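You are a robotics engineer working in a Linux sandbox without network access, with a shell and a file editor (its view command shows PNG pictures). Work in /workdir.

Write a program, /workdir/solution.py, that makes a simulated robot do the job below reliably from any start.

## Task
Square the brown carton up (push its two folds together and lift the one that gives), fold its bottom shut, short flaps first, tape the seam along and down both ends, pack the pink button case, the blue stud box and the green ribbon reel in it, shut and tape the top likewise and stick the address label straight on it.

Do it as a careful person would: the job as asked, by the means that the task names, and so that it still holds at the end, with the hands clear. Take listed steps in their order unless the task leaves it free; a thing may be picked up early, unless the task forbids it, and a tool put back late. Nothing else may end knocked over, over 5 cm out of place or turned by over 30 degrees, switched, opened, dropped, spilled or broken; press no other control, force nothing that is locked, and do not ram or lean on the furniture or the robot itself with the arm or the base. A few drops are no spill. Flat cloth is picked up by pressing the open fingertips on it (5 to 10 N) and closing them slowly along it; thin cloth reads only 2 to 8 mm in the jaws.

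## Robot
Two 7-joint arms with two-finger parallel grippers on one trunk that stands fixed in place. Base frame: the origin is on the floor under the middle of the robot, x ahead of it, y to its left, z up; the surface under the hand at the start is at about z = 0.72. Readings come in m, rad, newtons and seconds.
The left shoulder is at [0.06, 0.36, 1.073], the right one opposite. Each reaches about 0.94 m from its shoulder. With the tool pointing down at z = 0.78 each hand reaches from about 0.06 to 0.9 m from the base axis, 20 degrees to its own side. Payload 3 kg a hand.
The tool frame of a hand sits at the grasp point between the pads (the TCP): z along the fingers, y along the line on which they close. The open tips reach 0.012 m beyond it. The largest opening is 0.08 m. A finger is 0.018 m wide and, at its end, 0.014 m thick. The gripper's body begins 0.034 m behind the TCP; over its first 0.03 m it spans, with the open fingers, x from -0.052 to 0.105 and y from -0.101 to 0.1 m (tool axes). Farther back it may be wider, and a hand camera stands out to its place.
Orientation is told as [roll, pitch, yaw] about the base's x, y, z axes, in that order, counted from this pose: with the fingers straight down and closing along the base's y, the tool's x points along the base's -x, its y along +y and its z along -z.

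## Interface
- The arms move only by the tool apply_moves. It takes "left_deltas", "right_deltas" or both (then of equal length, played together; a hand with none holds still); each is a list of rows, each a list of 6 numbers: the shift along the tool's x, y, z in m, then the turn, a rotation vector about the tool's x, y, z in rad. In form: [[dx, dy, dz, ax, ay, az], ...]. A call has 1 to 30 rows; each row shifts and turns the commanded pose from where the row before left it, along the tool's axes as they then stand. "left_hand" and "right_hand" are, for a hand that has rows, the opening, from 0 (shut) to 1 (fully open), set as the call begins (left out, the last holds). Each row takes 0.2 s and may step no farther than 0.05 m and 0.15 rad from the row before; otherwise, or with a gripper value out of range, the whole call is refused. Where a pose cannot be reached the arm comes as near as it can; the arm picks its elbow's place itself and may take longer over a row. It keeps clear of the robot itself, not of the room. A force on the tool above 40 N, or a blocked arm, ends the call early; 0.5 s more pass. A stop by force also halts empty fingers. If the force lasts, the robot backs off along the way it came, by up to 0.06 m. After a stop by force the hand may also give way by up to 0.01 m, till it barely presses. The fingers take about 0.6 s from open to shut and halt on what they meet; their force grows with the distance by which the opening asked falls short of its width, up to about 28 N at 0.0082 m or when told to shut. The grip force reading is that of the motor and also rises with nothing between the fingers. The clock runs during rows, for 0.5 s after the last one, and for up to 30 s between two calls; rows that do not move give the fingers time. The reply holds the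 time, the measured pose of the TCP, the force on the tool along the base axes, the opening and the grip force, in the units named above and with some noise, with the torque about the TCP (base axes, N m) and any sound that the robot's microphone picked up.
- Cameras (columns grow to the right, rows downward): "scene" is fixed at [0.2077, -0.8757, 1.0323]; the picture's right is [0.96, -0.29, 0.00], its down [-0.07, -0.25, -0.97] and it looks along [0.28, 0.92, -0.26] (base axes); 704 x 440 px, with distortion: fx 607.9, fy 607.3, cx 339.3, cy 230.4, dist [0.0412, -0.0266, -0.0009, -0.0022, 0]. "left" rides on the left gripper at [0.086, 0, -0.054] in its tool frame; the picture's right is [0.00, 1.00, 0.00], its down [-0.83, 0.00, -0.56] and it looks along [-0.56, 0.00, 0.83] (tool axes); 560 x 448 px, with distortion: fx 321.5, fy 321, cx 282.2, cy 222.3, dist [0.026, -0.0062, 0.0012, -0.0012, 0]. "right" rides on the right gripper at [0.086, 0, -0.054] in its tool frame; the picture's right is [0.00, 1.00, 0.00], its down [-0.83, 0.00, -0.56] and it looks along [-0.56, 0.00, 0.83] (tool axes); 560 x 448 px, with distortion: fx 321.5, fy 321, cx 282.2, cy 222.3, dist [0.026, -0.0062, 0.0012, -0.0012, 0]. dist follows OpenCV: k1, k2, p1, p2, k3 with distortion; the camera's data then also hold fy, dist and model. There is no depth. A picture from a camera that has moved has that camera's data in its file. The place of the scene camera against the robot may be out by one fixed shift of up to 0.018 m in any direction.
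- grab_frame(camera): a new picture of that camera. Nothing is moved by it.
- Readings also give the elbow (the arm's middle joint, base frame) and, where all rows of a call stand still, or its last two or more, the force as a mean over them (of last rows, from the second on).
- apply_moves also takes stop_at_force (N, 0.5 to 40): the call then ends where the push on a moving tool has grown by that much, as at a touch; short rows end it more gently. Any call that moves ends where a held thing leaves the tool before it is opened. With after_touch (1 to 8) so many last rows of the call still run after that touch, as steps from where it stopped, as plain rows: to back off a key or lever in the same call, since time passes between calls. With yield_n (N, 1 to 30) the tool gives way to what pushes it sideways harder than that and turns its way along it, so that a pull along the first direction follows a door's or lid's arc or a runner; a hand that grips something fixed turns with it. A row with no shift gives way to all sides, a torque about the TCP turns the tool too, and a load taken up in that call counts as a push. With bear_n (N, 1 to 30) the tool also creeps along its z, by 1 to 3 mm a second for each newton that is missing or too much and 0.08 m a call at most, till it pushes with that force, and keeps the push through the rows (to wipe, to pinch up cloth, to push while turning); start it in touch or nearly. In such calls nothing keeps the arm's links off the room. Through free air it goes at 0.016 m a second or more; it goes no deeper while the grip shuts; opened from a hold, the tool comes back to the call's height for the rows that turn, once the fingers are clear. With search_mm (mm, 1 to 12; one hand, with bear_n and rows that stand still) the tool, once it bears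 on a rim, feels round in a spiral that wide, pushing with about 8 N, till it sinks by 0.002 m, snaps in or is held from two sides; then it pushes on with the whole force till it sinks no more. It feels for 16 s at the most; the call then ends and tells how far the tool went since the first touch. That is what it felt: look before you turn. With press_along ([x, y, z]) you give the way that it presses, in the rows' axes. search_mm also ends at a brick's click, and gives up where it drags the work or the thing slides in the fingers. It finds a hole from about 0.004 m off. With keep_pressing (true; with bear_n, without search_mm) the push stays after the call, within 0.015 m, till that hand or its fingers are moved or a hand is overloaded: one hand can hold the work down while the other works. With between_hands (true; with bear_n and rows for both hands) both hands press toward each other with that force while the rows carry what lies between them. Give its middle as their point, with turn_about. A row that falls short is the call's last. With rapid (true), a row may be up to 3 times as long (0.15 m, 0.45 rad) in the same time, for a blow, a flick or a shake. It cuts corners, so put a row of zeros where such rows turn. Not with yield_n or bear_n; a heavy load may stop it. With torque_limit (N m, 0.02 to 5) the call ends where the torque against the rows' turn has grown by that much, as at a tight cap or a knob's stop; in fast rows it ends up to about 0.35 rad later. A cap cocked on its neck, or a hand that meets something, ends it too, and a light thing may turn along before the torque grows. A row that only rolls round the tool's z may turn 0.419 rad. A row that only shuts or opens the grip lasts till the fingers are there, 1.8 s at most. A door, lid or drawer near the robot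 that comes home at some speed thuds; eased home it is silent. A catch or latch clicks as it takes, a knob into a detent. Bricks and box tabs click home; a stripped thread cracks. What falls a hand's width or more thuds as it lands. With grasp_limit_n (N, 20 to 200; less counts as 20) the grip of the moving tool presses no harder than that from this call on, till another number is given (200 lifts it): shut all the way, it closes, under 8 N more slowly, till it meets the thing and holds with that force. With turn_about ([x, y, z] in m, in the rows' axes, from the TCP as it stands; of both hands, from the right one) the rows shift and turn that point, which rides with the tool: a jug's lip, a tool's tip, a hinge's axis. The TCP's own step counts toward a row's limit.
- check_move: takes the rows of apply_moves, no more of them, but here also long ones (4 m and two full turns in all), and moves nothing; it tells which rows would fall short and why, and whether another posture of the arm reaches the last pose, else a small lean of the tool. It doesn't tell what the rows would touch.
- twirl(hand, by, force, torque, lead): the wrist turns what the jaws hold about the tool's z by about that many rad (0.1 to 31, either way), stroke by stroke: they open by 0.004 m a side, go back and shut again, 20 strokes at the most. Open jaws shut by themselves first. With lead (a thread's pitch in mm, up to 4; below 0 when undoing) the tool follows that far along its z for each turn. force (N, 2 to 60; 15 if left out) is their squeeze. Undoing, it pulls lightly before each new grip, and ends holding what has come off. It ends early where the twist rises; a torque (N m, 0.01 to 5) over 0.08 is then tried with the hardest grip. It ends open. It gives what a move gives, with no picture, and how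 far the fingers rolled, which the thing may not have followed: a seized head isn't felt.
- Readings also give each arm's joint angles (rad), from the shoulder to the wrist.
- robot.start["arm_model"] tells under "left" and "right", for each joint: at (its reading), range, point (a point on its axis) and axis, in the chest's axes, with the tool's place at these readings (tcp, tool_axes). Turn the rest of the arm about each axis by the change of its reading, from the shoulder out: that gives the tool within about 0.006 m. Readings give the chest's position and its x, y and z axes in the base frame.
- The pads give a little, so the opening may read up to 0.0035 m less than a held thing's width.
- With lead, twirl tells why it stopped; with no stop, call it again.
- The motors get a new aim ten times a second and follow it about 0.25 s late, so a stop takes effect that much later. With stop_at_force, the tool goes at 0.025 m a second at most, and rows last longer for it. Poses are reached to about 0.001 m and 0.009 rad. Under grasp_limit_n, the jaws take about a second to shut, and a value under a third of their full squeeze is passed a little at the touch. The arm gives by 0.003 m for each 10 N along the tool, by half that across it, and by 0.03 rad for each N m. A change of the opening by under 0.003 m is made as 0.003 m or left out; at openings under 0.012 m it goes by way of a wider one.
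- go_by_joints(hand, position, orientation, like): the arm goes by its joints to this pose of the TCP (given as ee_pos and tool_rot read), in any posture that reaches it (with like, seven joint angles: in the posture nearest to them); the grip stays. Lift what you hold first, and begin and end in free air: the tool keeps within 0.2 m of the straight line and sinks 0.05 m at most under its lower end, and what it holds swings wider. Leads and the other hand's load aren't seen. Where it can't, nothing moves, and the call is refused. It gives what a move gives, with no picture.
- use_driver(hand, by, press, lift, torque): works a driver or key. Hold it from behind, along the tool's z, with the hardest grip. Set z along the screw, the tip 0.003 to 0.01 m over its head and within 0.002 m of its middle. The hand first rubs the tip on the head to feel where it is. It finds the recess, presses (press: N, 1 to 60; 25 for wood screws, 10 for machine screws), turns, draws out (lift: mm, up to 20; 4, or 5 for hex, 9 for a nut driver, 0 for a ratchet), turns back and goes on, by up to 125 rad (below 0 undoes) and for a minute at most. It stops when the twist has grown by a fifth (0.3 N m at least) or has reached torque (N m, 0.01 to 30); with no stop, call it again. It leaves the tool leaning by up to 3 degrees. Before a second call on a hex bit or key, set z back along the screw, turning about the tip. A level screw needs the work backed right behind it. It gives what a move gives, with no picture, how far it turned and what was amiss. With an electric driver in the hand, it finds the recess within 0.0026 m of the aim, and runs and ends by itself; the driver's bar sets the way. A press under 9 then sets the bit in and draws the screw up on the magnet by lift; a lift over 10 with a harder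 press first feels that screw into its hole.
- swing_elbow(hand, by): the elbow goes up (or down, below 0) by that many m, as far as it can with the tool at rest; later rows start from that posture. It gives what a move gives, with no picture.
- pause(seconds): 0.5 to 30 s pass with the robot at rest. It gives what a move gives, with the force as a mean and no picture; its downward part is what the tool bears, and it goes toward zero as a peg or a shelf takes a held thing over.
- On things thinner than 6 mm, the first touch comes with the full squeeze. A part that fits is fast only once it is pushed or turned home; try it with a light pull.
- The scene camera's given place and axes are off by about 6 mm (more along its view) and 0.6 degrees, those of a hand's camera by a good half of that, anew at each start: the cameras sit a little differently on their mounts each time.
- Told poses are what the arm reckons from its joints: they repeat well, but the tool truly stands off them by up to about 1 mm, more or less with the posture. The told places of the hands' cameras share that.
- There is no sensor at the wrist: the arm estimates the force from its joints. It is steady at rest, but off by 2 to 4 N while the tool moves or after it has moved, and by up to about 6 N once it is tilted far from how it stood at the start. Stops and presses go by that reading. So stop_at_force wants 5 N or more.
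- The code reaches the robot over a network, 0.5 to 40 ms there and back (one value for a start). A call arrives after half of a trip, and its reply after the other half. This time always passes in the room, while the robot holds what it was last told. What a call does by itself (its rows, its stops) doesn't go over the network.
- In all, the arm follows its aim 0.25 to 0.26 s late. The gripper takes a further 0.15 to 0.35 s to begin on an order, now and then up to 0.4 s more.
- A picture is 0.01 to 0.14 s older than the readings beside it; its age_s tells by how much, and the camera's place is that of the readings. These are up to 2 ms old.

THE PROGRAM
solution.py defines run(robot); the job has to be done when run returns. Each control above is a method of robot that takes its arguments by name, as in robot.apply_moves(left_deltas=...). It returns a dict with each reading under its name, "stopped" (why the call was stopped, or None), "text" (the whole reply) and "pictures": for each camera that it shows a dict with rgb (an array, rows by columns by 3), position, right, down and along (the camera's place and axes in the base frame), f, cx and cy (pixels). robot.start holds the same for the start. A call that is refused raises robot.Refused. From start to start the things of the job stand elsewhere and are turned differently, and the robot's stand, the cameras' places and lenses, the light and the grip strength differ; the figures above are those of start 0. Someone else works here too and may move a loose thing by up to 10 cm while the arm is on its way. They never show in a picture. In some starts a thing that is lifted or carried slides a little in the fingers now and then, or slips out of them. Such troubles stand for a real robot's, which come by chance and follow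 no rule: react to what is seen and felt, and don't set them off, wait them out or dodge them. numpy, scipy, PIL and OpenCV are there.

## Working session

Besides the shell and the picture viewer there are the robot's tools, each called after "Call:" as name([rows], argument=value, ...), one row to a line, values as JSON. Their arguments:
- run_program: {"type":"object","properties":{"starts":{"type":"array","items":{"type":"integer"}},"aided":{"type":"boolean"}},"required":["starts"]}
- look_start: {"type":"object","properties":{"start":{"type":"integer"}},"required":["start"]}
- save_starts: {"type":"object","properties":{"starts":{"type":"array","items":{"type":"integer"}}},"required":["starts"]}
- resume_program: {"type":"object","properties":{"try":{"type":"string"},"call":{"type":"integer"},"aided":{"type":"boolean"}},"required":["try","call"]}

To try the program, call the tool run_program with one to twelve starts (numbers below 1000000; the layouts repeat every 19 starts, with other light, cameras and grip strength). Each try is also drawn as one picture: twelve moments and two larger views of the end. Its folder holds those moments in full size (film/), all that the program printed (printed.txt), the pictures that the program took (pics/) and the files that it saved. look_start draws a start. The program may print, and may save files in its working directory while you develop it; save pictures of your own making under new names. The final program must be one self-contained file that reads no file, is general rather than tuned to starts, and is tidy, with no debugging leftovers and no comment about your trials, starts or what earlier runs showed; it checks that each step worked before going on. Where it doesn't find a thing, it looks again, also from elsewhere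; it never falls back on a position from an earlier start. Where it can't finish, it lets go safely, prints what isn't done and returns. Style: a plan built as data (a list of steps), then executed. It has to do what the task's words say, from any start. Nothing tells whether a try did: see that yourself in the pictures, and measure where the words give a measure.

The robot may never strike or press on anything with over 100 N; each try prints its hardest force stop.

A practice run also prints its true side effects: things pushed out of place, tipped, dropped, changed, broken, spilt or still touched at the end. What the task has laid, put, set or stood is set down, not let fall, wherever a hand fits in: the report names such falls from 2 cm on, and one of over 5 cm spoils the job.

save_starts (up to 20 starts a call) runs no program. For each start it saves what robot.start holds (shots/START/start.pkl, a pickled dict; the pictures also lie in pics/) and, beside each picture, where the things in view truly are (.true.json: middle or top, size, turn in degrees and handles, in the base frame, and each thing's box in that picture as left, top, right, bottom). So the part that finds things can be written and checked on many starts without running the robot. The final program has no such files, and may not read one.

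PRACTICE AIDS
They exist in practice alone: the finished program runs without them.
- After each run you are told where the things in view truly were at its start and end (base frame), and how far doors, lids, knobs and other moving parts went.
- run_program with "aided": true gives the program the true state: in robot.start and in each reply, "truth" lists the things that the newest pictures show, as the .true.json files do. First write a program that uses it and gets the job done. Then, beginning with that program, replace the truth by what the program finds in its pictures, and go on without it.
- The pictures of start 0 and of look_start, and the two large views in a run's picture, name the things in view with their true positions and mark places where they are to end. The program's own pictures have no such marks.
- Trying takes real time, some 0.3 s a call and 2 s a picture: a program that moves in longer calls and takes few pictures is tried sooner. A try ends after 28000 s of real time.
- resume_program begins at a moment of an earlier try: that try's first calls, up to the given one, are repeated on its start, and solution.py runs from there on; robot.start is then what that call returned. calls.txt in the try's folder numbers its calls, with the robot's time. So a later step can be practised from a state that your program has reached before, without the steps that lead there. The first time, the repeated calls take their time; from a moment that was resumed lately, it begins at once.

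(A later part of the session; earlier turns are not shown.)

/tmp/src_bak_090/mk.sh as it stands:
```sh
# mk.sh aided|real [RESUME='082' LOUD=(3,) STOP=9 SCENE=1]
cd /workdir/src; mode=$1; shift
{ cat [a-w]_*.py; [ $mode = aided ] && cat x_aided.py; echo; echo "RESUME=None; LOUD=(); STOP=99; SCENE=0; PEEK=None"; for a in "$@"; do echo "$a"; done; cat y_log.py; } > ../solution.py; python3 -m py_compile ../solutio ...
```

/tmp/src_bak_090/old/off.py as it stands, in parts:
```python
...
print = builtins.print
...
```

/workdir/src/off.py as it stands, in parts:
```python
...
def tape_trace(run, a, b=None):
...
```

```bash
cd /workdir/src; cat c_rig.py; cat off.py | sed -n 1,146p
```

```text
# ---------------------------------------------------------------- obstacles and motion

class Trouble(Exception):
    """A step did not go as it should."""


class OutOfReach(Trouble):
    """An arm did not get to where it should, though it struck nothing."""


def require(condition, complaint, kind=Trouble):
    if not condition:
        raise kind(complaint)


Box = namedtuple("Box", "frame half")
Leg = namedtuple("Leg", "poses step gap hold", defaults=(0.02, None, 0))
Motion = namedtuple("Motion", "legs work note onward", defaults=((), None, {}))
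STAND = [Box(shift(-0.1, 0, 0.54), vec(0.27, 0.6, 0.2)), Box(shift(-0.167, 0, 1.2), vec(0.05, 0.05, 0.5)),
         Box(shift(-0.09, 0, 1.55), vec(0.12, 0.06, 0.12))]
CREEP, GENTLE = 0.0018, 0.006
ROOMY, AWKWARD, SNUG = 0.04, 0.0155, 0.012
Effort = namedtuple("Effort", "samples gap")
EFFORTS = [Effort(0, 0.028), Effort(40, 0.028), Effort(250, 0.028), Effort(250, 0.02), Effort(600, 0.013)]
ARMS_APART = 0.005
ELBOW_LEVER = 0.3
JOINT_WEIGHTS = vec(1, 1, 0.8, 0.8, 0.5, 0.4, 0.2)
REST = vec(-0.2, -0.6, 0, 2.45, 0, 1.29, -0.2)
ASIDE = vec(-0.9, -0.6, 0, 2.45, 0, 1.29, -0.2)


def box_gap(balls, boxes):
    """Least distance of each set of balls from the boxes."""
    gap = np.full(balls.shape[:-2], 1.0)
    flat = balls.reshape(-1, 4)
    for frame, half in boxes if len(flat) else ():
        beyond = np.abs((flat[:, :3] - frame[:3, 3]) @ frame[:3, :3]).T - half[:, None]
        outside = np.maximum(beyond, 0)
        distance = np.sqrt((outside * outside).sum(0)) + np.minimum(beyond.max(0), 0) - flat[:, 3]
        gap = np.minimum(gap, distance.reshape(balls.shape[:-1]).min(-1))
    return gap


def paths_of(legs):
    """Each hand's poses through the legs; a hand that a pose doesn't name stays where it is."""
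    poses = [each for leg in legs for each in leg.poses]
    now = {hand: next(each[hand] for each in poses if hand in each) for hand in HANDS if any(hand in each for each in poses)}
    paths = {hand: [] for hand in now}
    for each in poses:
        now.update(each)
        for hand in now:
            paths[hand].append(now[hand])
    return paths


def with_lead_in(motion, keep):
    """Where a first pose is too near the shoulder to be taken by the joints, the motion begins farther out."""
    first = {hand: path[0] for hand, path in paths_of(motion.legs).items()}
    entry = dict(first)
    for hand, target in first.items():
        outward = (target @ shift(z=-FLANGE_TO_TCP))[:2, 3] - shoulder(hand)[:2]
        for distance in () if hand in keep else (0, 0.025, 0.05, 0.075):
            entry[hand] = shift(*outward * distance / np.linalg.norm(outward)) @ target
            if len(postures(hand, entry[hand])) >= 30:
                break
        else:
            entry[hand] = target
    return motion._replace(legs=[motion.legs[0]._replace(poses=[entry, first] + motion.legs[0].poses)] + motion.legs[1:])


def merit(first, second, between=1.0):
    return min(first[0], second[0], between, ROOMY) + first[1] + second[1]


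def alike(first, second):
    return all(np.abs(first[hand] - second[hand]).max() < 0.3 for hand in first)


class Rig:
    """The robot, with what is known of the room around it."""

    def __init__(self, robot):
        self.robot = robot
        self.reading = dict(robot.start)
        self.aim = {hand: self.measured(hand) for hand in HANDS}
        self.load = {hand: NOTHING for hand in HANDS}
        self.obstacles = {"stand": STAND}
        self.sounds = []
        self.random = np.random.default_rng(0)

    def call(self, control, **arguments):
        try:
            reply = getattr(self.robot, control)(**arguments)
        except self.robot.Refused as refusal:
            raise Trouble(f"the robot refused {control}: {refusal}") from refusal
        self.reading.update(reply)
        self.sounds += [sound.strip() for sound in str(reply.get("heard", "")).split(",") if sound]
        return reply

    def measured(self, hand):
        axes = Rotation.from_euler("xyz", self.reading[hand + "_tool_rot"]).as_matrix()
        return pose(self.reading[hand + "_ee_pos"], axes) @ DOWN

    def joints(self, hand):
        return vec(*self.reading[hand + "_joint angles"])

    def force(self, hand):
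        return vec(*self.reading[hand + "_wrist_force"])

    def give(self, hand):
        """How far a hand is pushed off its aim."""
        return (self.measured(hand) - self.aim[hand])[:3, 3]

    def gap(self, hand):
        return self.reading[hand + "_finger_gap"]

    def wait(self, seconds):
        self.call("pause", seconds=seconds)

    def move(self, paths, gap=None, step=0.035, bumps=2):
        """Plays tool paths, {hand: [pose, ...]}. Where a slow one is stopped at a touch, it creeps on from there."""
        steps = subdivide(self.aim, paths, step, min(0.12, 0.03 + 5 * step))
        for first in range(0, max(map(len, steps.values())), 30):
            parts, arguments = {hand: poses[first:first + 30] for hand, poses in steps.items()}, {}
            for hand, part in parts.items():
                arguments[hand + "_deltas"] = [difference(a, b).tolist() for a, b in zip([self.aim[hand]] + part, part)]
                if gap is not None:
                    arguments[hand + "_hand"] = gap / FULL_GAP
            reply = self.call("apply_moves", **arguments)
            if reply["stopped"] or "out of reach" in reply["text"]:
                self.aim = {hand: self.measured(hand) for hand in HANDS}
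                require(reply["stopped"], "a pose was out of reach", OutOfReach)
                require(bumps and step <= GENTLE and "force" in reply["stopped"], reply["stopped"])
                row = first + np.argmin(sum(vec(*(apart(self.aim[hand], each) for each in part)) for hand, part in parts.items()))
                self.move({hand: poses[row:row + 3] for hand, poses in steps.items()}, gap, CREEP, 0)
                self.move({hand: poses[row + 3:] or poses[-1:] for hand, poses in steps.items()}, gap, step, bumps - 1)
                return
            self.aim.update({hand: part[-1] for hand, part in parts.items()})

    def boxes(self, without=()):
        return [box for name, boxes in self.obstacles.items() if name not in without for box in boxes]

    def balls(self, hand, joints=None, gap=None):
        fingers = finger_balls(self.gap(hand) if gap is None else gap)
        return arm_balls(hand, self.joints(hand) if joints is None else joints, np.vstack([fingers, self.load[hand]]))

    def tool_gap(self, balls, work=()):
        """Distance of a hand's balls from the room. At work, the hand may touch the work and its fingers the table."""
        body = len(HAND_BALLS)
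        return np.minimum(box_gap(balls[..., :body, :], self.boxes(work)),
                          box_gap(balls[..., body:, :], self.boxes((*work, "table") if work else ())))

    def widest(self, hand, motion):
        gaps = [leg.gap for leg in motion.legs if leg.gap is not None and hand in leg.poses[-1]]
        return max(gaps, default=self.gap(hand))

    def hand_balls(self, motion):
        """The balls of each hand alone along a motion."""
        for hand, path in paths_of(motion.legs).items():
            poses = np.array(subdivide({hand: path[0]}, {hand: path + motion.onward.get(hand, [])}, 0.02, 0.15)[hand])
            balls = np.vstack([HAND_BALLS, finger_balls(self.widest(hand, motion)), self.load[hand]])
            yield placed_balls(poses[:, :3, 3], poses[:, :3, :3], balls)

    def hand_gap(self, motion):
        """Distance of the hands alone from the room: a quick test before the arms are planned."""
        return min(self.tool_gap(balls, motion.work).min() for balls in self.hand_balls(motion))

    def sweeps(self, hand, first, steps, gap, work):
        """Follows a path from each first posture; gives (clearance, ease, posture, balls on the way), the best first."""
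        found = []
        for joints in follow(hand, first, steps):
            balls = self.balls(hand, joints, gap)
            if not found:
                hand_room = min(self.tool_gap(balls[:, ARM_BALLS:], work).min(),
                                box_gap(balls[:, WRIST_BALLS:ARM_BALLS], self.boxes(work)).min())
            room = min(hand_room, box_gap(balls[:, BASE_BALLS:WRIST_BALLS], self.boxes()).min(), own_gap(balls).min())
            room = min(room, fold_gap(balls).min(), ELBOW_LEVER * (JOINT_HIGH[3] - joints[:, 3].max()) - 0.004)
            margin, swing = joint_margin(joints).min(), np.abs(np.diff(joints, axis=0)).max()
            room = min(room, AWKWARD) if margin < 0.06 or swing > 0.7 else room
            ease = (0.03 * min(margin, 0.4) + 0.1 * min(margin, 0.1) - 0.02 * max(swing - 0.4, 0)
                    - 0.001 * np.abs(joints[0] - self.joints(hand)).sum())
            found.append((room, ease, joints[0], balls))
        return sorted(found, key=lambda sweep: -min(sweep[0], ROOMY) - sweep[1])

    def rate(self, motion, keep=(), shunned=()):
        """The clearance that a motion leaves, and the best postures to begin it in; a hand without a part goes to rest.

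        The hands in keep stay in the postures that they have; postures like the shunned ones are not chosen.
        """
        paths = paths_of(motion.legs)
        starts = {hand: self.aim[hand] if hand in keep else path[0] for hand, path in paths.items()}
        steps = subdivide(starts, paths, 0.03, 0.14)
        sweeps = []
        for hand, path in paths.items():
            first = self.joints(hand)[None] if hand in keep else postures(hand, starts[hand])
            onward = subdivide({hand: path[-1]}, {hand: motion.onward.get(hand, path[-1:])}, 0.03, 0.14)[hand]
            first = first[::max(1, len(first) // 16)]
            sweeps.append(self.sweeps(hand, first, steps[hand] + onward, self.widest(hand, motion), motion.work) if len(first) else [])
            if not sweeps[-1]:
                return -1.0, None
        together = len(steps[hand]) + 1
        hands = (*paths, OTHER[hand])[:2]
        if len(paths) == 1:
            rests = [self.joints(hands[1])] if hands[1] in keep else [REST, ASIDE]
            sweeps.append([(1.0, -0.002 * rank, rest, self.balls(hands[1], rest)) for rank, rest in enumerate(rests)])
        best = (-9, None, None)
        for a, b in sorted(itertools.product(*sweeps), key=lambda pair: -merit(*pair)):
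            if merit(a, b) <= best[0]:
                break
            between = ball_gap(a[3][:together], b[3][:together]).min() - ARMS_APART
            goals = {hand: sweep[2] for hand, sweep in zip(hands, (a, b)) if hand not in keep}
            if merit(a, b, between) > best[0] and not any(alike(goals, each) for each in shunned):
                best = (merit(a, b, between), min(a[0], b[0], between), goals)
        return best[1:]

    def choose(self, motions, keep=(), shunned=(), enough=ROOMY / 2, bearable=-1.0):
        """The first motion that leaves enough room, else the roomiest: (clearance, postures, motion).

        After ten motions it makes do with the best so far, if that one's room is bearable.
        """
        motions = list(motions)
        quick = [min(self.hand_gap(motion), enough) for motion in motions]
        best = (-1.0, None, None)
        for rank, index in enumerate(np.argsort(-np.round(quick, 3), kind="stable")):
            if best[0] >= quick[index] - 0.002 or rank >= 10 and best[0] >= bearable:
                break
            motion = with_lead_in(motions[index], keep)
            room, goals = self.rate(motion, keep, shunned)
            if room > best[0]:
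                best = (room, goals, motion)
        return best

    def clearance(self, hand, joints, others):
        balls = self.balls(hand, joints)
        return np.minimum.reduce([box_gap(balls[:, BASE_BALLS:], self.boxes()), own_gap(balls), ball_gap(balls, others)])

    def route(self, hand, goal, standing, effort):
        """Joint angles to pass on a clear way to one arm's goal, or None: two random trees are grown till they meet."""
        start, others = standing[hand], self.balls(OTHER[hand], standing[OTHER[hand]])[0]
        ends = np.array([start, goal])
        end_room = self.clearance(hand, ends, others)

        def advance(first, last):
            """The farthest clear point on a straight leg; near a tight end the way may be as tight as that end."""
            leg = np.linspace(first, last, int(np.abs(last - first).max() / 0.04) + 2)
            away = np.abs(leg[:, None] - ends).max(-1)
            needed = np.minimum(effort.gap, (end_room - 0.002 + 0.04 * away).min(1))
            blocked = np.flatnonzero(self.clearance(hand, leg, others) < needed)
            return leg[max(blocked[0] - 2, 0)] if len(blocked) else last

        def reaches(first, last):
            return advance(first, last) is last

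        def grow(tree, target):
            branch = min(tree, key=lambda nodes: np.linalg.norm((nodes[-1] - target) * JOINT_WEIGHTS))
            tree.append(branch + [advance(branch[-1], target)])
            return tree[-1]

        if reaches(start, goal):
            return [goal]
        trees = [[start]], [[goal]]
        for attempt in range(effort.samples):
            around = (start, goal, REST, (start + goal) / 2)[self.random.integers(4)]
            sample = around + self.random.normal(size=7) * self.random.uniform(0.15, 0.8)
            own = grow(trees[attempt % 2], np.clip(sample, JOINT_LOW + 0.25, JOINT_HIGH - 0.25))
            other = grow(trees[1 - attempt % 2], own[-1])
            if other[-1] is own[-1]:
                way = own + other[-2::-1] if attempt % 2 == 0 else other + own[-2::-1]
                short = [0]
                while short[-1] < len(way) - 1:
                    short.append(next((k for k in range(len(way) - 1, short[-1] + 1, -1) if reaches(way[short[-1]], way[k])),
                                      short[-1] + 1))
                return [way[k] for k in short[1:]]
        return None

    def travel(self, hand, route):
        """Goes by the joints, in legs short enough to stay on the checked way; by rows where a leg is refused."""
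        for end in route:
            legs = np.linspace(self.joints(hand), end, math.ceil(np.abs(end - self.joints(hand)).max()) + 1)[1:]
            for joints in np.clip(legs, JOINT_LOW + 0.2, JOINT_HIGH - 0.2):
                target = tool_pose(hand, joints)
                try:
                    reply = self.call("go_by_joints", hand=hand, position=target[:3, 3].tolist(), like=joints.tolist(),
                                      orientation=Rotation.from_matrix((target @ DOWN)[:3, :3]).as_euler("xyz").tolist())
                except Trouble:
                    self.move({hand: [tool_pose(hand, between) for between in np.linspace(self.joints(hand), joints, 10)[1:]]})
                    continue
                if reply["stopped"]:
                    self.aim = {each: self.measured(each) for each in HANDS}
                    raise Trouble(reply["stopped"])
< truncated lines 293-298 >
...ll_gap(*(self.balls(hand, joints[hand]) for hand in HANDS))[0]

        standing, routes = {hand: self.joints(hand) for hand in HANDS}, []
        needed = min(effort.gap, apart_at(standing | dict(order)))
        for hand, goal in order:
            if apart_at(standing | {hand: goal}) < needed:
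                return None
            ways = list(itertools.takewhile(bool, (self.route(hand, goal, standing, effort) for _ in range(3 if effort.samples else 1))))
            if not ways:
                return None
            routes.append((hand, min(ways, key=lambda way: np.abs(np.diff([standing[hand], *way], axis=0) * JOINT_WEIGHTS).sum())))
            standing[hand] = goal
        return routes

    def take_postures(self, goals):
        """Brings the arms to joint goals one after the other, in an order for which there is a way, a straight one if possible."""
        goals = {hand: goal for hand, goal in goals.items()
                 if np.abs(self.joints(hand) - goal).max() > (0.2 if goal is REST or goal is ASIDE else 0)}
        if not goals:
            return
        orders = [list(goals.items()), list(goals.items())[::-1]][:len(goals)]
        orders += [[(hand, ASIDE)] + order for order in orders for hand, _ in order[1:]]
        routes = next(filter(None, (self.routes(order, effort) for effort in EFFORTS for order in orders)), None)
        require(routes, "the arms find no way to their places", OutOfReach)
        for hand, route in routes:
            self.travel(hand, route)

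    def park(self, *hands):
        self.take_postures({hand: REST for hand in hands})

    def prepare(self, motions, keep=(), least=0.0):
        """Chooses among motions and brings the hands to the first poses of the chosen one; if they don't get there, chooses anew."""
        motions, shunned = list(motions), []
        for _ in range(4):
            room, goals, motion = self.choose(motions, keep, shunned, bearable=SNUG)
            require(room >= least, "there is no room for the hands")
            shunned.append(goals)
            with contextlib.suppress(OutOfReach):
                for _ in range(3):
                    self.take_postures(goals)
                    goals = {hand: joints for hand, joints in goals.items() if np.abs(self.joints(hand) - joints).max() > 0.2}
                    if not goals or self.rate(motion, HANDS)[0] > min(room, ROOMY / 2) - 0.005:
                        return motion
        raise Trouble("the arms don't get into the postures that they need")

    def play(self, legs):
        for leg in legs:
            self.move(paths_of([leg]), leg.gap, leg.step)
            if leg.hold:
                self.wait(leg.hold)

    def perform(self, motions, least=0.0):
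        motion = self.prepare(motions, least=least)
        self.play(motion.legs)
        return motion

    def back_off(self, holding):
        """The hands leave whatever they touch: one that holds something goes up, an empty one first opens and draws back."""
        self.aim, paths = {hand: self.measured(hand) for hand in HANDS}, {}
        for hand in HANDS:
            if hand in holding:
                paths[hand] = [self.aim[hand], raised(self.aim[hand], 0.1)]
            elif box_gap(self.balls(hand)[:, ARM_BALLS:], self.boxes())[0] < ROOMY:
                self.move({hand: [self.aim[hand]]}, min(self.gap(hand) + 0.014, FULL_GAP))
                paths[hand] = [self.aim[hand] @ shift(z=-0.03), raised(self.aim[hand] @ shift(z=-0.03), 0.08)]
        if paths:
            with contextlib.suppress(OutOfReach):
                self.move(paths, step=0.01)

    def picture(self, camera):
        return self.call("grab_frame", camera=camera)["pictures"][camera]
"""offline helpers: exec(open('/workdir/src/off.py').read())"""
import os, sys, builtins, pickle, glob, time
os.makedirs('/tmp/off', exist_ok=True); os.chdir('/tmp/off')
for f in sorted(glob.glob('/workdir/src/[a-w]_*.py')): exec(compile(open(f).read(), f, 'exec'))
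np.set_printoptions(precision=4, suppress=True, linewidth=160)
def fm(v, k=3): return ' '.join('%.*f' % (k, x) for x in np.ravel(v))
class Fake:
    class Refused(Exception): pass
    def __init__(s, start): s.start = start
def rig_at(run, n):
    d = glob.glob('/workdir/runs/%s*' % run)[0]
    return Rig(Fake(pickle.load(open(d + '/reps.pkl', 'rb'))[n]))
TRUTH = pickle.load(open('/workdir/src/truth19.pkl', 'rb'))
def truth_room(rig, L):
    rig.obstacles['table'] = [Box(shift(L[0] - 0.2, L[1] - 0.6, 0.62), vec(0.29, 1.01, 0.1))]
    rig.obstacles['leaflet'] = leaflet_boxes(shift(L[0] - 0.098, L[1], 0.72))
    rig.obstacles['clutter'] = [Box(shift(L[0] + x, L[1] + y, 0.72), vec(0.022, 0.022, 0.11)) for x, y in ((-0.161, -0.408), (-0.241, -0.45), (-0.161, -0.493))]
def true_frames(T):
    F = lambda n, z, a=0: place(*T[n]['centre'][:2], z, T[n]['yaw'] + a)
    out = {n: F(n, 0.72 + h[2]) for n, h in GOODS.items() if n in T}
    if 'red tape gun' in T: out['gun'] = F('red tape gun', 0.749) @ shift(0.1415, -0.0505)
    if 'address label' in T: out['label'] = F('address label', 0.795, 90)
    if 'brown carton' in T: out['flat'] = F('brown carton', 0.72, 90)
    return out
def fake_rig(st):
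    rig = rig_at('078', 520); T = TRUTH[st]
    for h in HANDS: rig.reading[h + '_joint angles'] = list(REST); rig.aim[h] = tool_pose(h, REST); rig.reading[h + '_finger_gap'] = 0.08
    rig.L = T['leaflet']['centre']; truth_room(rig, rig.L); rig.F = true_frames(T)
    rig.obstacles['gun'] = gun_boxes(rig.F['gun']); rig.obstacles['feeder'] = feeder_boxes(rig.F['label'])
    return rig
def explain(rig, motion, keep=()):
    if motion is None: return 'unreachable'
    room, goals = rig.rate(motion, keep); work = motion.work; paths = paths_of(motion.legs)
    if goals is None: return 'unreachable'
    steps = subdivide({h: p[0] for h, p in paths.items()}, paths, 0.03, 0.14); out = []; B = {}
    for h in paths:
        on = subdivide({h: paths[h][-1]}, {h: motion.onward.get(h, paths[h][-1:])}, 0.03, 0.14)[h]
        q = follow(h, goals.get(h, rig.joints(h)), steps[h] + on)[0]; b = rig.balls(h, q, rig.widest(h, motion)); n = len(b); B[h] = b[:len(steps[h]) + 1]
        for name, boxes in rig.obstacles.items():
            hi = WRIST_BALLS if name in work else ARM_BALLS + len(HAND_BALLS) if (name == 'table' and work) else b.shape[1]
            g = box_gap(b[:, BASE_BALLS:hi, None], boxes); k = np.unravel_index(g.argmin(), g.shape); out.append((g.min(), '%s:%s b%d @%d%%' % (h[0], name, k[1] + BASE_BALLS, 100 * k[0] / n)))
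        g = own_gap(b); out.append((g.min(), '%s:own @%d%%' % (h[0], 100 * g.argmin() / n)))
        mg = joint_margin(q).min(); sw = np.abs(np.diff(q, axis=0)).max(); extra = locals().get('extra', '') + (' [%s m%.2f s%.1f]' % (h[0], mg, sw) if mg < 0.1 or sw > 0.5 else '')
    if len(paths) == 2: g = ball_gap(B['left'], B['right']) - ARMS_APART; out.append((g.min(), 'arms @%d%%' % (100 * g.argmin() / len(g))))
    return '; '.join('%d %s' % (1000 * g, t) for g, t in sorted(out)[:2]) + extra
def ev(rig, boxes, motions, gun=False, **k):
    rig.obstacles['carton'] = boxes; g = rig.obstacles['gun']
    if gun: rig.load['right'] = load_balls('tape gun', GUN_GRIP); del rig.obstacles['gun']; rig.reading['right_finger_gap'] = 0.022
    r, q, m = rig.choose(motions, **k); rig.last = (m, explain(rig, m) if getattr(rig, 'loud', 0) else '')
    rig.load['right'] = NOTHING; rig.obstacles['gun'] = g; rig.reading['right_finger_gap'] = 0.08
    return r
def sv(rig, c, f, *a, **k): return ev(rig, standing_boxes(c), f(c, *a), **k)
def ogrid(title, xs, ys, fs):
    print(title, '  cols y =', fm(ys, 2))
    for x in xs: print('  x=%.2f ' % x + ' | '.join(' '.join(('%3d' % max(-99, 1000 * r) if r > -0.9 else '  .') for r in (f(x, y) for y in ys)) for f in fs), flush=True)
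class _U(pickle.Unpickler):
    def persistent_load(self, i): return None if i[0] == 'rig' else globals()[i[0]](*i[1])
import io
def loads(b): return _U(io.BytesIO(b)).load()
def data(run): return loads(open(glob.glob('/workdir/runs/%s/data.pkl' % run)[0], 'rb').read())
def job_at(run, n):
    s = loads(pickle.load(open(glob.glob('/workdir/runs/%s/states.pkl' % run)[0], 'rb'))[n][1])
    job = Job(Fake(data(run)['reps'][n])); vars(job).update(s['job']); vars(job.rig).update(s['rig']); vars(job.eyes).update(s['eyes']); return job
def trace(run, a, b, hands=HANDS, frame=None):
    D = data(run)['reps']
    for n in range(a, b + 1):
        r = D[n]
        if r['control'] == 'grab_frame': continue
        for h in hands:
            aim = D[n + 1]['aim'][h] if n + 1 in D else r['aim'][h]; p = vec(*r[h + '_ee_pos'])
            print(n, r['control'][:5], 't=%.1f' % r['t'], h[0], 'p', fm(p, 4), 'e', fm((p - aim[:3, 3]) * 1000, 1), 'F', fm(r[h + '_wrist_force'], 1), 'g', r[h + '_finger_gap'], 'q', fm(r[h + '_joint angles'], 2) if joint_margin(vec(*r[h + '_joint angles'])) < 0.15 else '')
def pic_files(run):
    """call number -> picture file"""
    d = glob.glob('/workdir/runs/%s' % run)[0]; D = data(run)['reps']
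    calls = [n for n in sorted(D) if D[n]['control'] == 'grab_frame']
    files = sorted((f for f in glob.glob(d + '/pics/*.png') if not os.path.basename(f).startswith('000')), key=lambda f: int(os.path.basename(f).split('_')[0]))
    return dict(zip(calls[::-1], files[::-1]))
def mont(items, cols=3, scale=0.7, out='/tmp/m.png'):
    ims = []
    for it in items:
        label, im = it if isinstance(it, tuple) else (os.path.basename(it), cv2.imread(it))
        im = cv2.resize(im, None, fx=scale, fy=scale, interpolation=cv2.INTER_AREA if scale < 1 else cv2.INTER_CUBIC); cv2.putText(im, str(label), (4, 14), 0, 0.5, (0, 255, 255), 1); ims.append(im)
    h, w = max(i.shape[0] for i in ims), max(i.shape[1] for i in ims); M = np.zeros((h * math.ceil(len(ims) / cols), w * cols, 3), np.uint8)
    for k, im in enumerate(ims): M[k // cols * h:k // cols * h + im.shape[0], k % cols * w:k % cols * w + im.shape[1]] = im
    cv2.imwrite(out, M)
def show(run, calls, **k):
    P = pic_files(run); mont([(n, cv2.imread(P[n])) for n in calls if n in P], **k)
import json
def load_pic(f):
    c = json.load(open(f[:-3] + 'json')); c['rgb'] = cv2.imread(f)[..., ::-1].copy(); c['file'] = f; c['hand'] = f[:-4].split('_')[-1]; return c
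def survey_pics(st):
    d = glob.glob('/workdir/runs/07[01]_start%d' % st)[0]
    return [load_pic(f) for f in sorted(glob.glob(d + '/pics/*.png')) if not os.path.basename(f).startswith('000')]
def view_of(p, rep=None, errors=None):
    h = p['hand']; cam = pose(p['position'], vec(p['right'], p['down'], p['along']).T); tool = cam @ np.linalg.inv(CAMERA_MOUNT)
    f = finger_cover(rep[h + '_finger_gap'] if rep else 0.08); balls = np.c_[carry(tool, f[:, :3]), f[:, 3]]
    if rep: o = OTHER[h]; balls = np.vstack([balls, arm_balls(o, vec(*rep[o + '_joint angles']), finger_balls(rep[o + '_finger_gap']))[0, FOREARM_BALLS:]])
    v = View(p, h, balls)
    if errors: v.frame = v.frame @ errors[h]
    return v
class Run:
    def __init__(s, name):
        s.name = name; s.D = data(name); s.P = pic_files(name); f = '/tmp/off/cal_%s.pkl' % name
        if not os.path.exists(f): pickle.dump(mount_errors([view_of(load_pic(s.P[n]), s.D['reps'][n]) for n in sorted(s.P)[:6]]), open(f, 'wb'))
        s.errors = pickle.load(open(f, 'rb'))
    def views(s, calls): return [view_of(load_pic(s.P[n]), s.D['reps'][n], s.errors) for n in calls]
def overlay(view, wire, frame, angles, k=2, crop=None, gain=1.4):
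    im = cv2.resize(np.uint8(np.clip(view.rgb[..., ::-1] * (gain * 0.6 + 0.4 * view.clear[..., None] * gain), 0, 255)), None, fx=k, fy=k, interpolation=cv2.INTER_CUBIC)
    p, a, seen = wire.visible(frame, angles, [view]); px = view.project(p[seen[0]])[0]
    for q in px:
        if abs(q) < 3000: cv2.circle(im, (int(((q.real + .5) * k - .5) * 8), int(((q.imag + .5) * k - .5) * 8)), 8, (255, 255, 0), -1, cv2.LINE_AA, 3)
    if crop:
        c = ((px.real.max() + px.real.min()) / 2 * k, (px.imag.max() + px.imag.min()) / 2 * k); im = cv2.getRectSubPix(im, (crop, crop), (float(round(c[0])) + .5, float(round(c[1])) + .5))
    return im
def surveyed(run, k=0):
    """a Job after the survey of a run, without the places"""
    f = '/tmp/off/sv_%s_%d.pkl' % (run, k); D = data(run); P = pic_files(run); calls = sorted(P)[9 * k:9 * k + 9]
    job = Job(Fake(D['reps'][calls[-1]]))
    if not os.path.exists(f):
        job.eyes.sweep = lambda **_: [view_of(load_pic(P[n]), D['reps'][n]) for n in calls]
        found = job.eyes.survey(0); pickle.dump((found, {n: [tuple(b) for b in bs] for n, bs in job.rig.obstacles.items()}, job.eyes.table), open(f, 'wb'))
    found, obs, job.eyes.table = pickle.load(open(f, 'rb')); job.rig.obstacles = {n: [Box(*b) for b in bs] for n, bs in obs.items()}
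    for n, s in found.items(): job.note(n, s)
    for h in HANDS: job.rig.reading[h + '_joint angles'] = list(REST); job.rig.aim[h] = tool_pose(h, REST)
    return job
def layout_job(st):
    """a Job after a survey from the pictures of 070/071, with true cones"""
    f = '/tmp/off/lay_%d.pkl' % st
    if not os.path.exists(f):
        P = survey_pics(st); V = [view_of(P[k]) for k in (0, 1, 2, 4, 5, 6)]; E = pickle.load(open('/tmp/off/cal_s%d.pkl' % st, 'rb'))
        for v in V: v.frame = v.frame @ E[v.hand]
        t = table_corner(V); pickle.dump((t, {n: discover(n, V, t) for n in SIGNS}), open(f, 'wb'))
    table, found = pickle.load(open(f, 'rb')); rig = fake_rig(st); job = Job(rig.robot); job.rig = job.eyes.rig = rig; job.eyes.table = table
    rig.obstacles.update(table=table_boxes(table), wall=wall_boxes(table), leaflet=leaflet_boxes(found.pop('leaflet')))
    rig.obstacles['clutter'] += [Box(shift(rig.L[0] + x, rig.L[1] + y, 0.72), vec(0.025, 0.025, 0.012)) for x, y in ((-0.331, -0.412), (-0.326, -0.5), (-0.406, -0.46))]
    for n, s in found.items(): job.note(n, s)
    return job
def tape_trace(run, a, b=None):
    DD = data(run); D = DD['reps']; S = pickle.load(open('/workdir/runs/%s/states.pkl' % run, 'rb')); n0 = max(k for k in S if k <= a); L = np.linalg.inv(lid(loads(S[n0][1])['job']['where']['carton']))
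    T = lambda r: pose(r['right_ee_pos'], Rotation.from_euler('xyz', r['right_tool_rot']).as_matrix()) @ DOWN
    lk = [l for l in DD['looks'] if l[1] == 'held gun' and n0 < l[2][0]][0]; grip = turn(X, 90) @ np.linalg.inv(lk[5].frame) @ T(D[lk[2][0]])
    for n in range(a + 1, (b or min(k for k in [*S, max(D)] if k > a)) + 1):
        r = D[n]
        if r['control'] != 'apply_moves' or n + 1 not in D: continue
        g = L @ T(r) @ np.linalg.inv(grip); ga = L @ D[n + 1]['aim']['right'] @ np.linalg.inv(grip); new = n - 1 not in D or r.get('heard') is not D[n - 1].get('heard')
        print(n, 'roller', fm(g[:3, 3] * 1000, 0), 'aim', fm(ga[1:3, 3] * 1000, 0), 'slope %.0f' % math.degrees(math.atan2(-g[2, 0], g[1, 0])), 'F', fm(L[:3, :3] @ r['right_wrist_force'], 0), 'g', r['right_finger_gap'], 'FL', fm(L[:3, :3] @ r['left_wrist_force'], 0), r.get('heard', '') if new else '')
```

```bash
cd /workdir; cat /tmp/e.py; ls runs | tail -20; ls runs/108_start64/pics | tail -30; tail -40 runs/108_start64/calls.txt | cut -c1-250
```

```text
_roll = Job.roll
def roll(self, carton, grip, stations):
    rig = self.rig
    if len(stations) > 2:
        tgt = carry(lid(carton), (0, -0.07, 0.01)); y = yaw_of(carton.frame)
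        ms = [Motion([Leg([{'left': viewpoint(tgt, d, t, y + h), 'right': rig.aim['right']}])], AT_CARTON, None, {'right': [p['right'] for p in roller_poses(carton, grip, stations)]}) for h in (-20, -35) for t in (72, 60) for d in (0.3, 0.36)]
        rig.play(rig.prepare(ms, keep=('right',)).legs)
        play = rig.play
        def peek(legs):
            for leg in legs:
                play([leg]); T = rig.picture('left')['truth']; c = T.get('brown carton'); print('   peek', Dev.n, c and (fm(c['centre']), c['yaw'], c['tilt']), [(n.split()[2], t['now']) for n, t in T.items() if 'top flap' in n], rig.sounds)
        rig.play = peek
        try: _roll(self, carton, grip, stations)
        finally: del rig.play
        raise SystemExit
    _roll(self, carton, grip, stations)
Job.roll = roll
102_start32
102_start33
102_start34
102_start37
103_start35
103_start36
103_start38
103_start40
103_start42
103_start48
103_start49
103_start53
103_start60
103_start62
103_start64
104_start64
105_start64
106_start64
107_start64
108_start64
575_left.json
575_left.png
624_left.json
624_left.png
538 1059.3 s apply_moves
539 1060.0 s apply_moves
540 1060.7 s apply_moves
541 1064.1 s apply_moves
542 1065.0 s apply_moves
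543 1068.2 s apply_moves
544 1070.3 s apply_moves
545 1073.2 s go_by_joints
546 1075.8 s go_by_joints
547 1078.5 s go_by_joints
548 1080.3 s go_by_joints
549 1082.8 s apply_moves
550 1084.6 s apply_moves
551 1086.3 s apply_moves
552 1088.0 s apply_moves
553 1089.8 s apply_moves
554 1091.5 s apply_moves
555 1092.3 s apply_moves
556 1093.0 s apply_moves
557 1093.8 s apply_moves
558 1094.5 s apply_moves
559 1095.2 s apply_moves
560 1096.0 s apply_moves
561 1096.7 s apply_moves
562 1097.6 s apply_moves
563 1098.6 s apply_moves
564 1101.4 s apply_moves
565 1104.1 s go_by_joints
566 1106.5 s go_by_joints
567 1108.7 s go_by_joints
568 1109.9 s apply_moves
569 1109.9 s grab_frame
570 1112.1 s go_by_joints
571 1113.7 s go_by_joints
572 1115.9 s go_by_joints
573 1119.2 s apply_moves
574 1120.8 s apply_moves
575 1122.7 s apply_moves
576 1124.2 s pause
577 1126.3 s apply_moves
```

```bash
cd /workdir; cat src/y_log.py; cat src/mk.sh
```

```text
# ======================= development harness
import sys, pickle, glob, re, time, builtins, traceback, io
np.set_printoptions(precision=4, suppress=True, linewidth=160)
_LOG = open("log.txt", "w")
def print(*a):
    _LOG.write(" ".join(str(x) for x in a) + "\n"); _LOG.flush()
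    if str(a[0]).startswith(("Could", "Not done", "The carton", "Traceback")): builtins.print(*a)
def fm(v, k=3): return ' '.join('%.*f' % (k, x) for x in np.ravel(v))
class Dev:
    n = 0; loud = False; reps = {}; looks = []; truths = {}; last = {}; L = None; spent = {}
_call, _move, _prepare, _travel, _picture = Rig.call, Rig.move, Rig.prepare, Rig.travel, Rig.picture
def call(self, control, **a):
    t0 = time.time()
    try: rep = _call(self, control, **a); Dev.spent[control] = Dev.spent.get(control, 0) + time.time() - t0
    except Trouble as e: print('   REFUSED', Dev.n, str(e)[18:70], a.get('hand'), a.get('like') and fm(a['like'], 2)); raise
    Dev.n += 1
    Dev.reps[Dev.n] = {k: v for k, v in self.reading.items() if k not in ('pictures', 'arm_model', 'text', 'truth')} | dict(control=control, aim=dict(self.aim))
    if control == 'grab_frame':
        T = {t['name']: t for t in rep.get('truth', []) or []}; Dev.truths[Dev.n] = T
        for p in rep['pictures'].values(): p['truth'] = T; p['n'] = Dev.n
        for n, t in T.items():
            if 'centre' in t and 'now' not in t:
                o = Dev.last.get(n)
                if o and np.abs(vec(*t['centre']) - o['centre']).max() > 0.004 and ('carton' not in n) and n != 'rubber pad' and not any(len(l) for l in self.load.values()): print('   (%d %s %s %s -> %s %s t%s)' % (Dev.n, n, fm(o['centre']), o['yaw'], fm(t['centre']), t['yaw'], t['tilt']))
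                Dev.last[n] = t
    extra = [l for l in rep['text'].split('\n') if l and 'so far' not in l and not re.match(r'(t|left_|right_|chest|left joints|right joints|truth)[^:]*: [-\[\d]', l) and not l.startswith(('stopped', 'taken', 'heard'))]
    if rep.get('stopped') and 'stop_at_force' not in a: print('   STOP', Dev.n, rep['stopped'][:200])
    if control != 'grab_frame' and extra: print('   TEXT', Dev.n, [l[:150] for l in extra])
    heard = [s for s in str(rep.get('heard', '')).replace(' ', '').split(',') if s and s != 'rip']
    if heard: print('   heard', Dev.n, heard)
    return rep
def move(self, paths, *a, **k):
    n = max(map(len, paths.values()))
    if Dev.loud and PEEK and n > 1 and k.get('step', a[1] if len(a) > 1 else 1) < 0.015:
        for i in range(n): move(self, {h: p[min(i, len(p) - 1):][:1] for h, p in paths.items()}, *a, **k)
        return
    r = _move(self, paths, *a, **k)
    for h in paths:
        e = (self.measured(h) - self.aim[h])[:3, 3] * 1000
        if Dev.loud or np.linalg.norm(e) > 9 or np.linalg.norm(self.force(h)) > 25:
            print(f"   [{Dev.n}] {h[0]} p={fm(self.measured(h)[:3,3])} e={fm(e,1)} F={fm(self.force(h),1)} g={self.gap(h)}" + (f" q={fm(self.joints(h),2)}" if joint_margin(self.joints(h)) < 0.1 else ''))
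    if Dev.loud and PEEK and k.get('step', a[1] if len(a) > 1 else 1) < 0.015:
        T = self.picture(PEEK)['truth']; w = [t['now'] if 'back' not in n else 180 - t['now'] for n, t in T.items() if n.endswith('wall')]; c = T.get('brown carton')
        print('      wall', w[:1], c and (fm(c['centre']), c['yaw'], c['tilt']), [fm(t['centre']) for n, t in T.items() if n.endswith('back wall')])
    return r
_choose = Rig.choose
def choose(self, *a, **k):
    r = _choose(self, *a, **k); Dev.room = r[0]; return r
def prepare(self, *a, **k):
    try: return _prepare(self, *a, **k)
    finally:
        if Dev.room < 0.012 or Dev.loud: print('   room', Dev.n, '%.0f' % (1000 * Dev.room))
def travel(self, hand, route):
    _travel(self, hand, route); d = np.abs(self.joints(hand) - route[-1]).max()
    if d > 0.2: print('   travel', Dev.n, hand, len(route), 'off %.2f' % d)
Rig.call, Rig.move, Rig.prepare, Rig.travel, Rig.choose = call, move, prepare, travel, choose
_view, _recognise, _discover, _tape_shares, _place_inside, _is_gone = Eyes.view, recognise, discover, tape_shares, place_inside, is_gone
def view(self, hand):
    v = _view(self, hand); v.n = Dev.n; return v
def truth_of(name, views, guess):
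    T = {}
    for v in views: T.update(Dev.truths.get(v.n, {}))
    try: return t_state(name, T, guess), T
    except Exception: return None, T
def offs(a, b, name=''):
    d = np.linalg.inv(frame_of(a)) @ frame_of(b); return fm(d[:2, 3] * 1000, 0) + ('' if name == REEL else ' %.1f' % yaw_of(d))
_find_fit = find_fit
def find_fit(*a, **k): Dev.fit = _find_fit(*a, **k); return Dev.fit
def recognise(name, views, guess, **k):
    r = _recognise(name, views, guess, **k); f = Dev.fit; s, T = truth_of(name, views, guess); kind = 'confirm' if sys._getframe(1).f_code.co_name == 'approach' else 'find'
    Dev.looks.append((kind, name, [v.n for v in views], guess, s, f))
    if name == 'held gun' and 'red tape gun' in T: t = T['red tape gun']; print('   gun truth', t['centre'], t['yaw'], t['tilt'], 'fit', fm(carry(f.frame, (-0.1415, 0, -0.0505))))
    bad = s is not None and r[1] is not None and apart(frame_of(s), f.frame, 0 if name == REEL else 0.1) > 0.005
    if kind == 'find' and (r[1] is not None or len(Dev.rivals) < 2) or kind == 'confirm' and not same_place(name, guess, r[1]) or bad:
        print('   %s %d %s s%.2f/%.2f off %s' % (kind, Dev.n, name.split()[0], f.support, f.score, offs(guess, f.frame, name)), fm(f.angles, 0), 'NONE' if r[1] is None else '', ('ERR ' + offs(s, f.frame, name)) if bad else '')
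    return r
_dab = Job.dab
def dab(self, *a):
    n = Dev.n; _dab(self, *a)
    if Dev.n - n != 2 or a[2][1] > 0 or 'rip' not in self.rig.sounds: print('   DAB', Dev.n, fm(a[2]), (Dev.n - n) // 2, self.rig.sounds, self.rig.reading['right_gripper_force'], self.rig.gap('right'))
Job.dab = dab
_identify = Job.identify
def identify(self, guesses): Dev.rivals = guesses; return _identify(self, guesses)
def discover(name, views, table):
    f = _discover(name, views, table); s = None if name == 'leaflet' else truth_of(name, views, f)[0]
    if f is None or Dev.step or s is not None and apart(s, f, 0 if name == REEL else 0.1) > 0.004: print('   discover', name, None if f is None else fm(f[:2, 3]), '' if s is None or f is None else 'err ' + offs(s, f))
    return f
def tape_shares(*a): r = _tape_shares(*a); print('   tape', Dev.n, fm(r, 2)); return r
def place_inside(*a): r = _place_inside(*a); print('   inside', Dev.n, r and fm(r)); return r
def is_gone(name, *a):
    r = _is_gone(name, *a)
    if r: print('   GONE', Dev.n, name)
    return r
Eyes.view, Job.identify = view, identify
class _P(pickle.Pickler):
    def persistent_id(self, o):
        if isinstance(o, tuple) and hasattr(o, '_fields'): return (type(o).__name__, tuple(o))
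        if isinstance(o, Rig): return ('rig', ())
class _U(pickle.Unpickler):
    def persistent_load(self, i): return Dev.rig if i[0] == 'rig' else globals()[i[0]](*i[1])
def dumps(o): f = io.BytesIO(); _P(f).dump(o); return f.getvalue()
def loads(b): return _U(io.BytesIO(b)).load()
def snapshot(job, index):
    return dumps(dict(index=index, job={k: v for k, v in vars(job).items() if k not in ('rig', 'eyes', 'views')}, eyes={k: v for k, v in vars(job.eyes).items() if k != 'rig'},
                      rig={k: getattr(job.rig, k) for k in ('aim', 'load', 'obstacles')}))
def run(robot):
    job = Job(robot); Dev.rig = job.rig; states = {}; first = 0; t0 = time.time()
    if RESUME:
        here = robot.start['t']
        for f in sorted(glob.glob('/workdir/runs/%s*/states.pkl' % RESUME)):
            old = pickle.load(open(f, 'rb'))
            for n, (t, b) in old.items():
                if abs(t - here) < 8 and np.abs(loads(b)['rig']['aim']['left'][:3, 3] - robot.start['left_ee_pos']).max() < 0.02:
                    s = loads(b); first = s['index']; Dev.n = n; vars(job).update(s['job']); vars(job.eyes).update(s['eyes']); vars(job.rig).update(s['rig']); states = {k: v for k, v in old.items() if k < n}
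        print('resumed', Dev.n, first)
    def logged(index, step):
        def action(job, *a):
            print('== %d @%d t=%.0f (%.0fs) %s' % (index, Dev.n, job.rig.reading['t'], time.time() - t0, step.title))
            if Dev.step != index: states[Dev.n] = (job.rig.reading['t'], snapshot(job, index)); pickle.dump(states, open('states.pkl', 'wb'))
            Dev.step = index; Dev.loud = index in LOUD
            if index >= STOP: raise SystemExit
            r = step.action(job, *a)
            if index == 0: print('   places', ' | '.join('%s %.0f' % (fm(f[:2, 3]), yaw_of(f)) for f in job.places), 'clutter', [fm(b.frame[:2, 3], 2) + ' ' + fm(b.half[:2], 2) for b in job.rig.obstacles['clutter']])
            if SCENE: job.rig.picture('scene')
            return r
        return step._replace(action=action)
    Dev.step = None
    try:
        if 'experiment' in globals(): experiment(job)
        else: execute(job, [logged(i, s) for i, s in enumerate(PLAN)][first:])
    except SystemExit: pass
    except Exception: print(traceback.format_exc())
    finally:
        print('== end @%d t=%.0f (%.0fs) cpu %.0f' % (Dev.n, job.rig.reading['t'], time.time() - t0, time.process_time()), {k: round(v) for k, v in Dev.spent.items()})
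        open('data.pkl', 'wb').write(dumps(dict(reps=Dev.reps, looks=Dev.looks, truths=Dev.truths)))
# mk.sh aided|real [RESUME='082' LOUD=(3,) STOP=9 SCENE=1]
cd /workdir/src; mode=$1; shift
{ cat [a-w]_*.py; cat x_aided.py; echo; echo "RESUME=None; LOUD=(); STOP=99; SCENE=0; PEEK=None"; for a in "$@"; do echo "$a"; done; cat y_log.py; } > ../solution.py; python3 -m py_compile ../solution.py
```

```bash
cd /workdir; python3 -c "
exec(open('/workdir/src/off.py').read())
tape_trace('108_start64', 512, 563)
print()
tape_trace('107_start64', 512)
" 2>&1 | cut -c1-170 | head -110
```

```text
520 roller -2 136 44 aim 136 44 slope 96 F -3 -0 -4 g 0.0219 FL 1 2 1 
532 roller 1 135 41 aim 136 40 slope 96 F -3 -1 -4 g 0.0219 FL -2 1 -1 
533 roller 1 135 41 aim 136 40 slope 96 F -2 -1 -4 g 0.0219 FL -5 1 7 
534 roller 1 135 40 aim 136 40 slope 96 F -2 -1 -4 g 0.0219 FL -0 2 10 
535 roller -0 123 -43 aim 123 -42 slope 106 F -2 -1 -2 g 0.0219 FL -0 2 10 
536 roller -0 117 -43 aim 112 -43 slope 105 F -4 4 -4 g 0.0221 FL -0 2 9 rip
537 roller -0 123 -43 aim 123 -43 slope 106 F -3 -1 -2 g 0.0219 FL -0 2 10 
538 roller -1 123 -14 aim 124 -14 slope 106 F -3 -1 -4 g 0.0219 FL -2 2 11 
539 roller -1 118 -15 aim 113 -14 slope 105 F -4 4 -3 g 0.0221 FL -0 1 10 rip
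540 roller 0 123 -14 aim 123 -14 slope 106 F -2 -2 -4 g 0.0219 FL -0 2 10 
541 roller -0 100 17 aim 100 16 slope 95 F -1 -1 -3 g 0.0219 FL -0 2 10 
542 roller 0 100 12 aim 100 9 slope 95 F -3 1 5 g 0.0219 FL 1 2 9 rip
543 roller -0 81 12 aim 80 9 slope 85 F -2 -0 8 g 0.0219 FL 1 2 9 rip
544 roller 0 81 13 aim 80 9 slope 85 F -3 -0 8 g 0.0219 FL -2 1 -0 
549 roller 1 59 12 aim 57 8 slope 80 F -1 1 9 g 0.0219 FL -1 4 -1 rip
550 roller 0 38 12 aim 35 8 slope 80 F -1 2 14 g 0.0219 FL -2 3 -2 rip
551 roller -0 15 12 aim 12 8 slope 80 F -0 0 13 g 0.0219 FL -1 3 -1 rip
552 roller 0 -7 12 aim -10 9 slope 80 F -2 2 12 g 0.0219 FL -1 2 -1 rip
553 roller -0 -30 12 aim -33 8 slope 80 F -2 2 14 g 0.0219 FL -3 1 -0 rip
554 roller -0 -52 12 aim -55 8 slope 79 F -1 2 13 g 0.0219 FL -3 1 -0 
555 roller 0 -52 12 aim -55 5 slope 79 F -1 2 24 g 0.0219 FL -3 1 -0 
556 roller 0 -52 12 aim -55 8 slope 79 F -2 2 14 g 0.0219 FL -3 2 -0 
557 roller 1 -53 10 aim -55 2 slope 80 F -2 -0 28 g 0.0219 FL -3 2 -1 
558 roller 1 -54 10 aim -55 8 slope 80 F -2 0 6 g 0.0219 FL -3 2 -1 
559 roller 0 -54 8 aim -55 -1 slope 80 F -3 -1 30 g 0.0219 FL -3 2 -1 
560 roller -0 -55 8 aim -55 8 slope 80 F -2 -1 0 g 0.0219 FL -3 2 -1 
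561 roller 0 -54 5 aim -55 -4 slope 80 F 1 -1 35 g 0.0219 FL -2 2 -1 
562 roller -0 -56 7 aim -55 8 slope 80 F -2 -1 -5 g 0.0219 FL -2 1 -2 
563 roller -1 -54 5 aim -54 5 slope 80 F -3 -1 0 g 0.0221 FL -2 2 -1 

520 roller -1 136 45 aim 136 44 slope 96 F -4 -1 -4 g 0.0219 FL 1 2 -2 
533 roller 1 135 39 aim 136 40 slope 96 F -2 -0 -3 g 0.0219 FL -3 3 -0 
534 roller 1 136 40 aim 136 40 slope 96 F -2 -0 -3 g 0.0219 FL -6 2 7 
535 roller 1 136 40 aim 136 40 slope 96 F -2 -0 -3 g 0.0219 FL 0 1 9 
536 roller -0 124 -43 aim 124 -43 slope 106 F -2 -0 -4 g 0.0219 FL 1 1 8 
537 roller -0 118 -43 aim 113 -42 slope 105 F -3 3 -5 g 0.0221 FL 0 1 8 rip
538 roller 0 123 -43 aim 124 -42 slope 106 F -3 -2 -4 g 0.0219 FL 0 1 8 
539 roller 1 124 -14 aim 123 -14 slope 106 F -2 -1 -4 g 0.0219 FL 1 1 8 
540 roller -1 118 -15 aim 113 -14 slope 105 F -2 5 -4 g 0.0219 FL 0 1 9 rip
541 roller 1 122 -14 aim 123 -14 slope 106 F -3 -0 -5 g 0.0219 FL 1 0 8 
542 roller 1 100 16 aim 100 16 slope 95 F -3 -1 -3 g 0.0219 FL 0 1 9 
543 roller 1 100 13 aim 100 9 slope 95 F -3 -0 7 g 0.0219 FL 1 1 8 rip
544 roller -0 81 12 aim 80 9 slope 85 F -4 4 7 g 0.0219 FL 1 1 8 rip
545 roller -0 81 12 aim 80 9 slope 85 F -3 3 8 g 0.0219 FL -2 3 -1 
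551 roller 0 80 12 aim 80 9 slope 85 F -4 0 8 g 0.0219 FL 0 5 1 
552 roller 0 59 11 aim 57 9 slope 62 F -3 -0 3 g 0.0221 FL 1 5 0 rip
554 roller -0 36 10 aim 34 8 slope 51 F -4 -1 5 g 0.0221 FL 0 4 1 rip
556 roller 0 13 10 aim 11 8 slope 47 F -3 -1 3 g 0.0221 FL -1 4 -1 rip
558 roller 0 -10 10 aim -11 8 slope 45 F -3 -1 -0 g 0.0221 FL -1 3 -1 rip, rip
560 roller -0 -32 10 aim -33 8 slope 43 F -3 1 1 g 0.0221 FL -1 2 -2 rip
562 roller -0 -54 9 aim -56 8 slope 41 F -3 -1 -0 g 0.0221 FL -0 2 -2 rip
564 roller 1 -77 9 aim -78 8 slope 38 F -2 -2 3 g 0.0221 FL -0 2 -1 
566 roller 0 -76 8 aim -78 5 slope 38 F -2 -2 6 g 0.0224 FL -0 2 -1 
568 roller 1 -78 8 aim -78 8 slope 39 F -2 -1 -1 g 0.0224 FL -0 2 -1 
570 roller 0 -76 6 aim -78 2 slope 38 F -3 -2 5 g 0.0227 FL -1 2 -1 
572 roller 1 -79 7 aim -78 8 slope 40 F -2 -1 -2 g 0.0227 FL -1 2 -1 
574 roller -0 -75 3 aim -78 -1 slope 38 F -4 -3 5 g 0.0232 FL -1 2 -1 
576 roller 0 -79 7 aim -78 8 slope 40 F -2 -2 -2 g 0.0227 FL 0 1 -1 
578 roller -1 -75 -1 aim -78 -4 slope 38 F -3 -2 3 g 0.0238 FL -0 2 -1 rip
580 roller 0 -79 7 aim -78 8 slope 40 F -3 -2 -1 g 0.0227 FL -0 2 -0 
582 roller 0 -99 8 aim -100 7 slope 37 F -2 -2 2 g 0.0224 FL 0 2 0 
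584 roller -0 -98 7 aim -100 4 slope 36 F -3 -4 5 g 0.0224 FL 1 2 0 
586 roller 0 -99 7 aim -100 7 slope 37 F -3 -2 1 g 0.0224 FL 1 2 1 
588 roller -1 -97 4 aim -100 1 slope 36 F -2 -3 7 g 0.023 FL 0 2 0 
590 roller 0 -101 5 aim -100 7 slope 37 F -2 -1 0 g 0.0227 FL 1 1 0 
592 roller -1 -97 1 aim -100 -2 slope 36 F -2 -2 6 g 0.0232 FL 1 1 -0 
594 roller 1 -100 5 aim -100 7 slope 37 F -2 -2 -2 g 0.0227 FL 1 0 0 
596 roller -1 -97 -1 aim -100 -5 slope 36 F -2 -2 6 g 0.0238 FL 1 0 -0 
598 roller 0 -100 6 aim -100 7 slope 37 F -2 -1 -2 g 0.0227 FL 1 1 0 
600 roller -1 -97 -4 aim -100 -8 slope 36 F -2 -2 7 g 0.0243 FL 1 1 1 rip
602 roller 1 -100 5 aim -100 7 slope 37 F -2 -2 -2 g 0.0227 FL -1 1 0 
```

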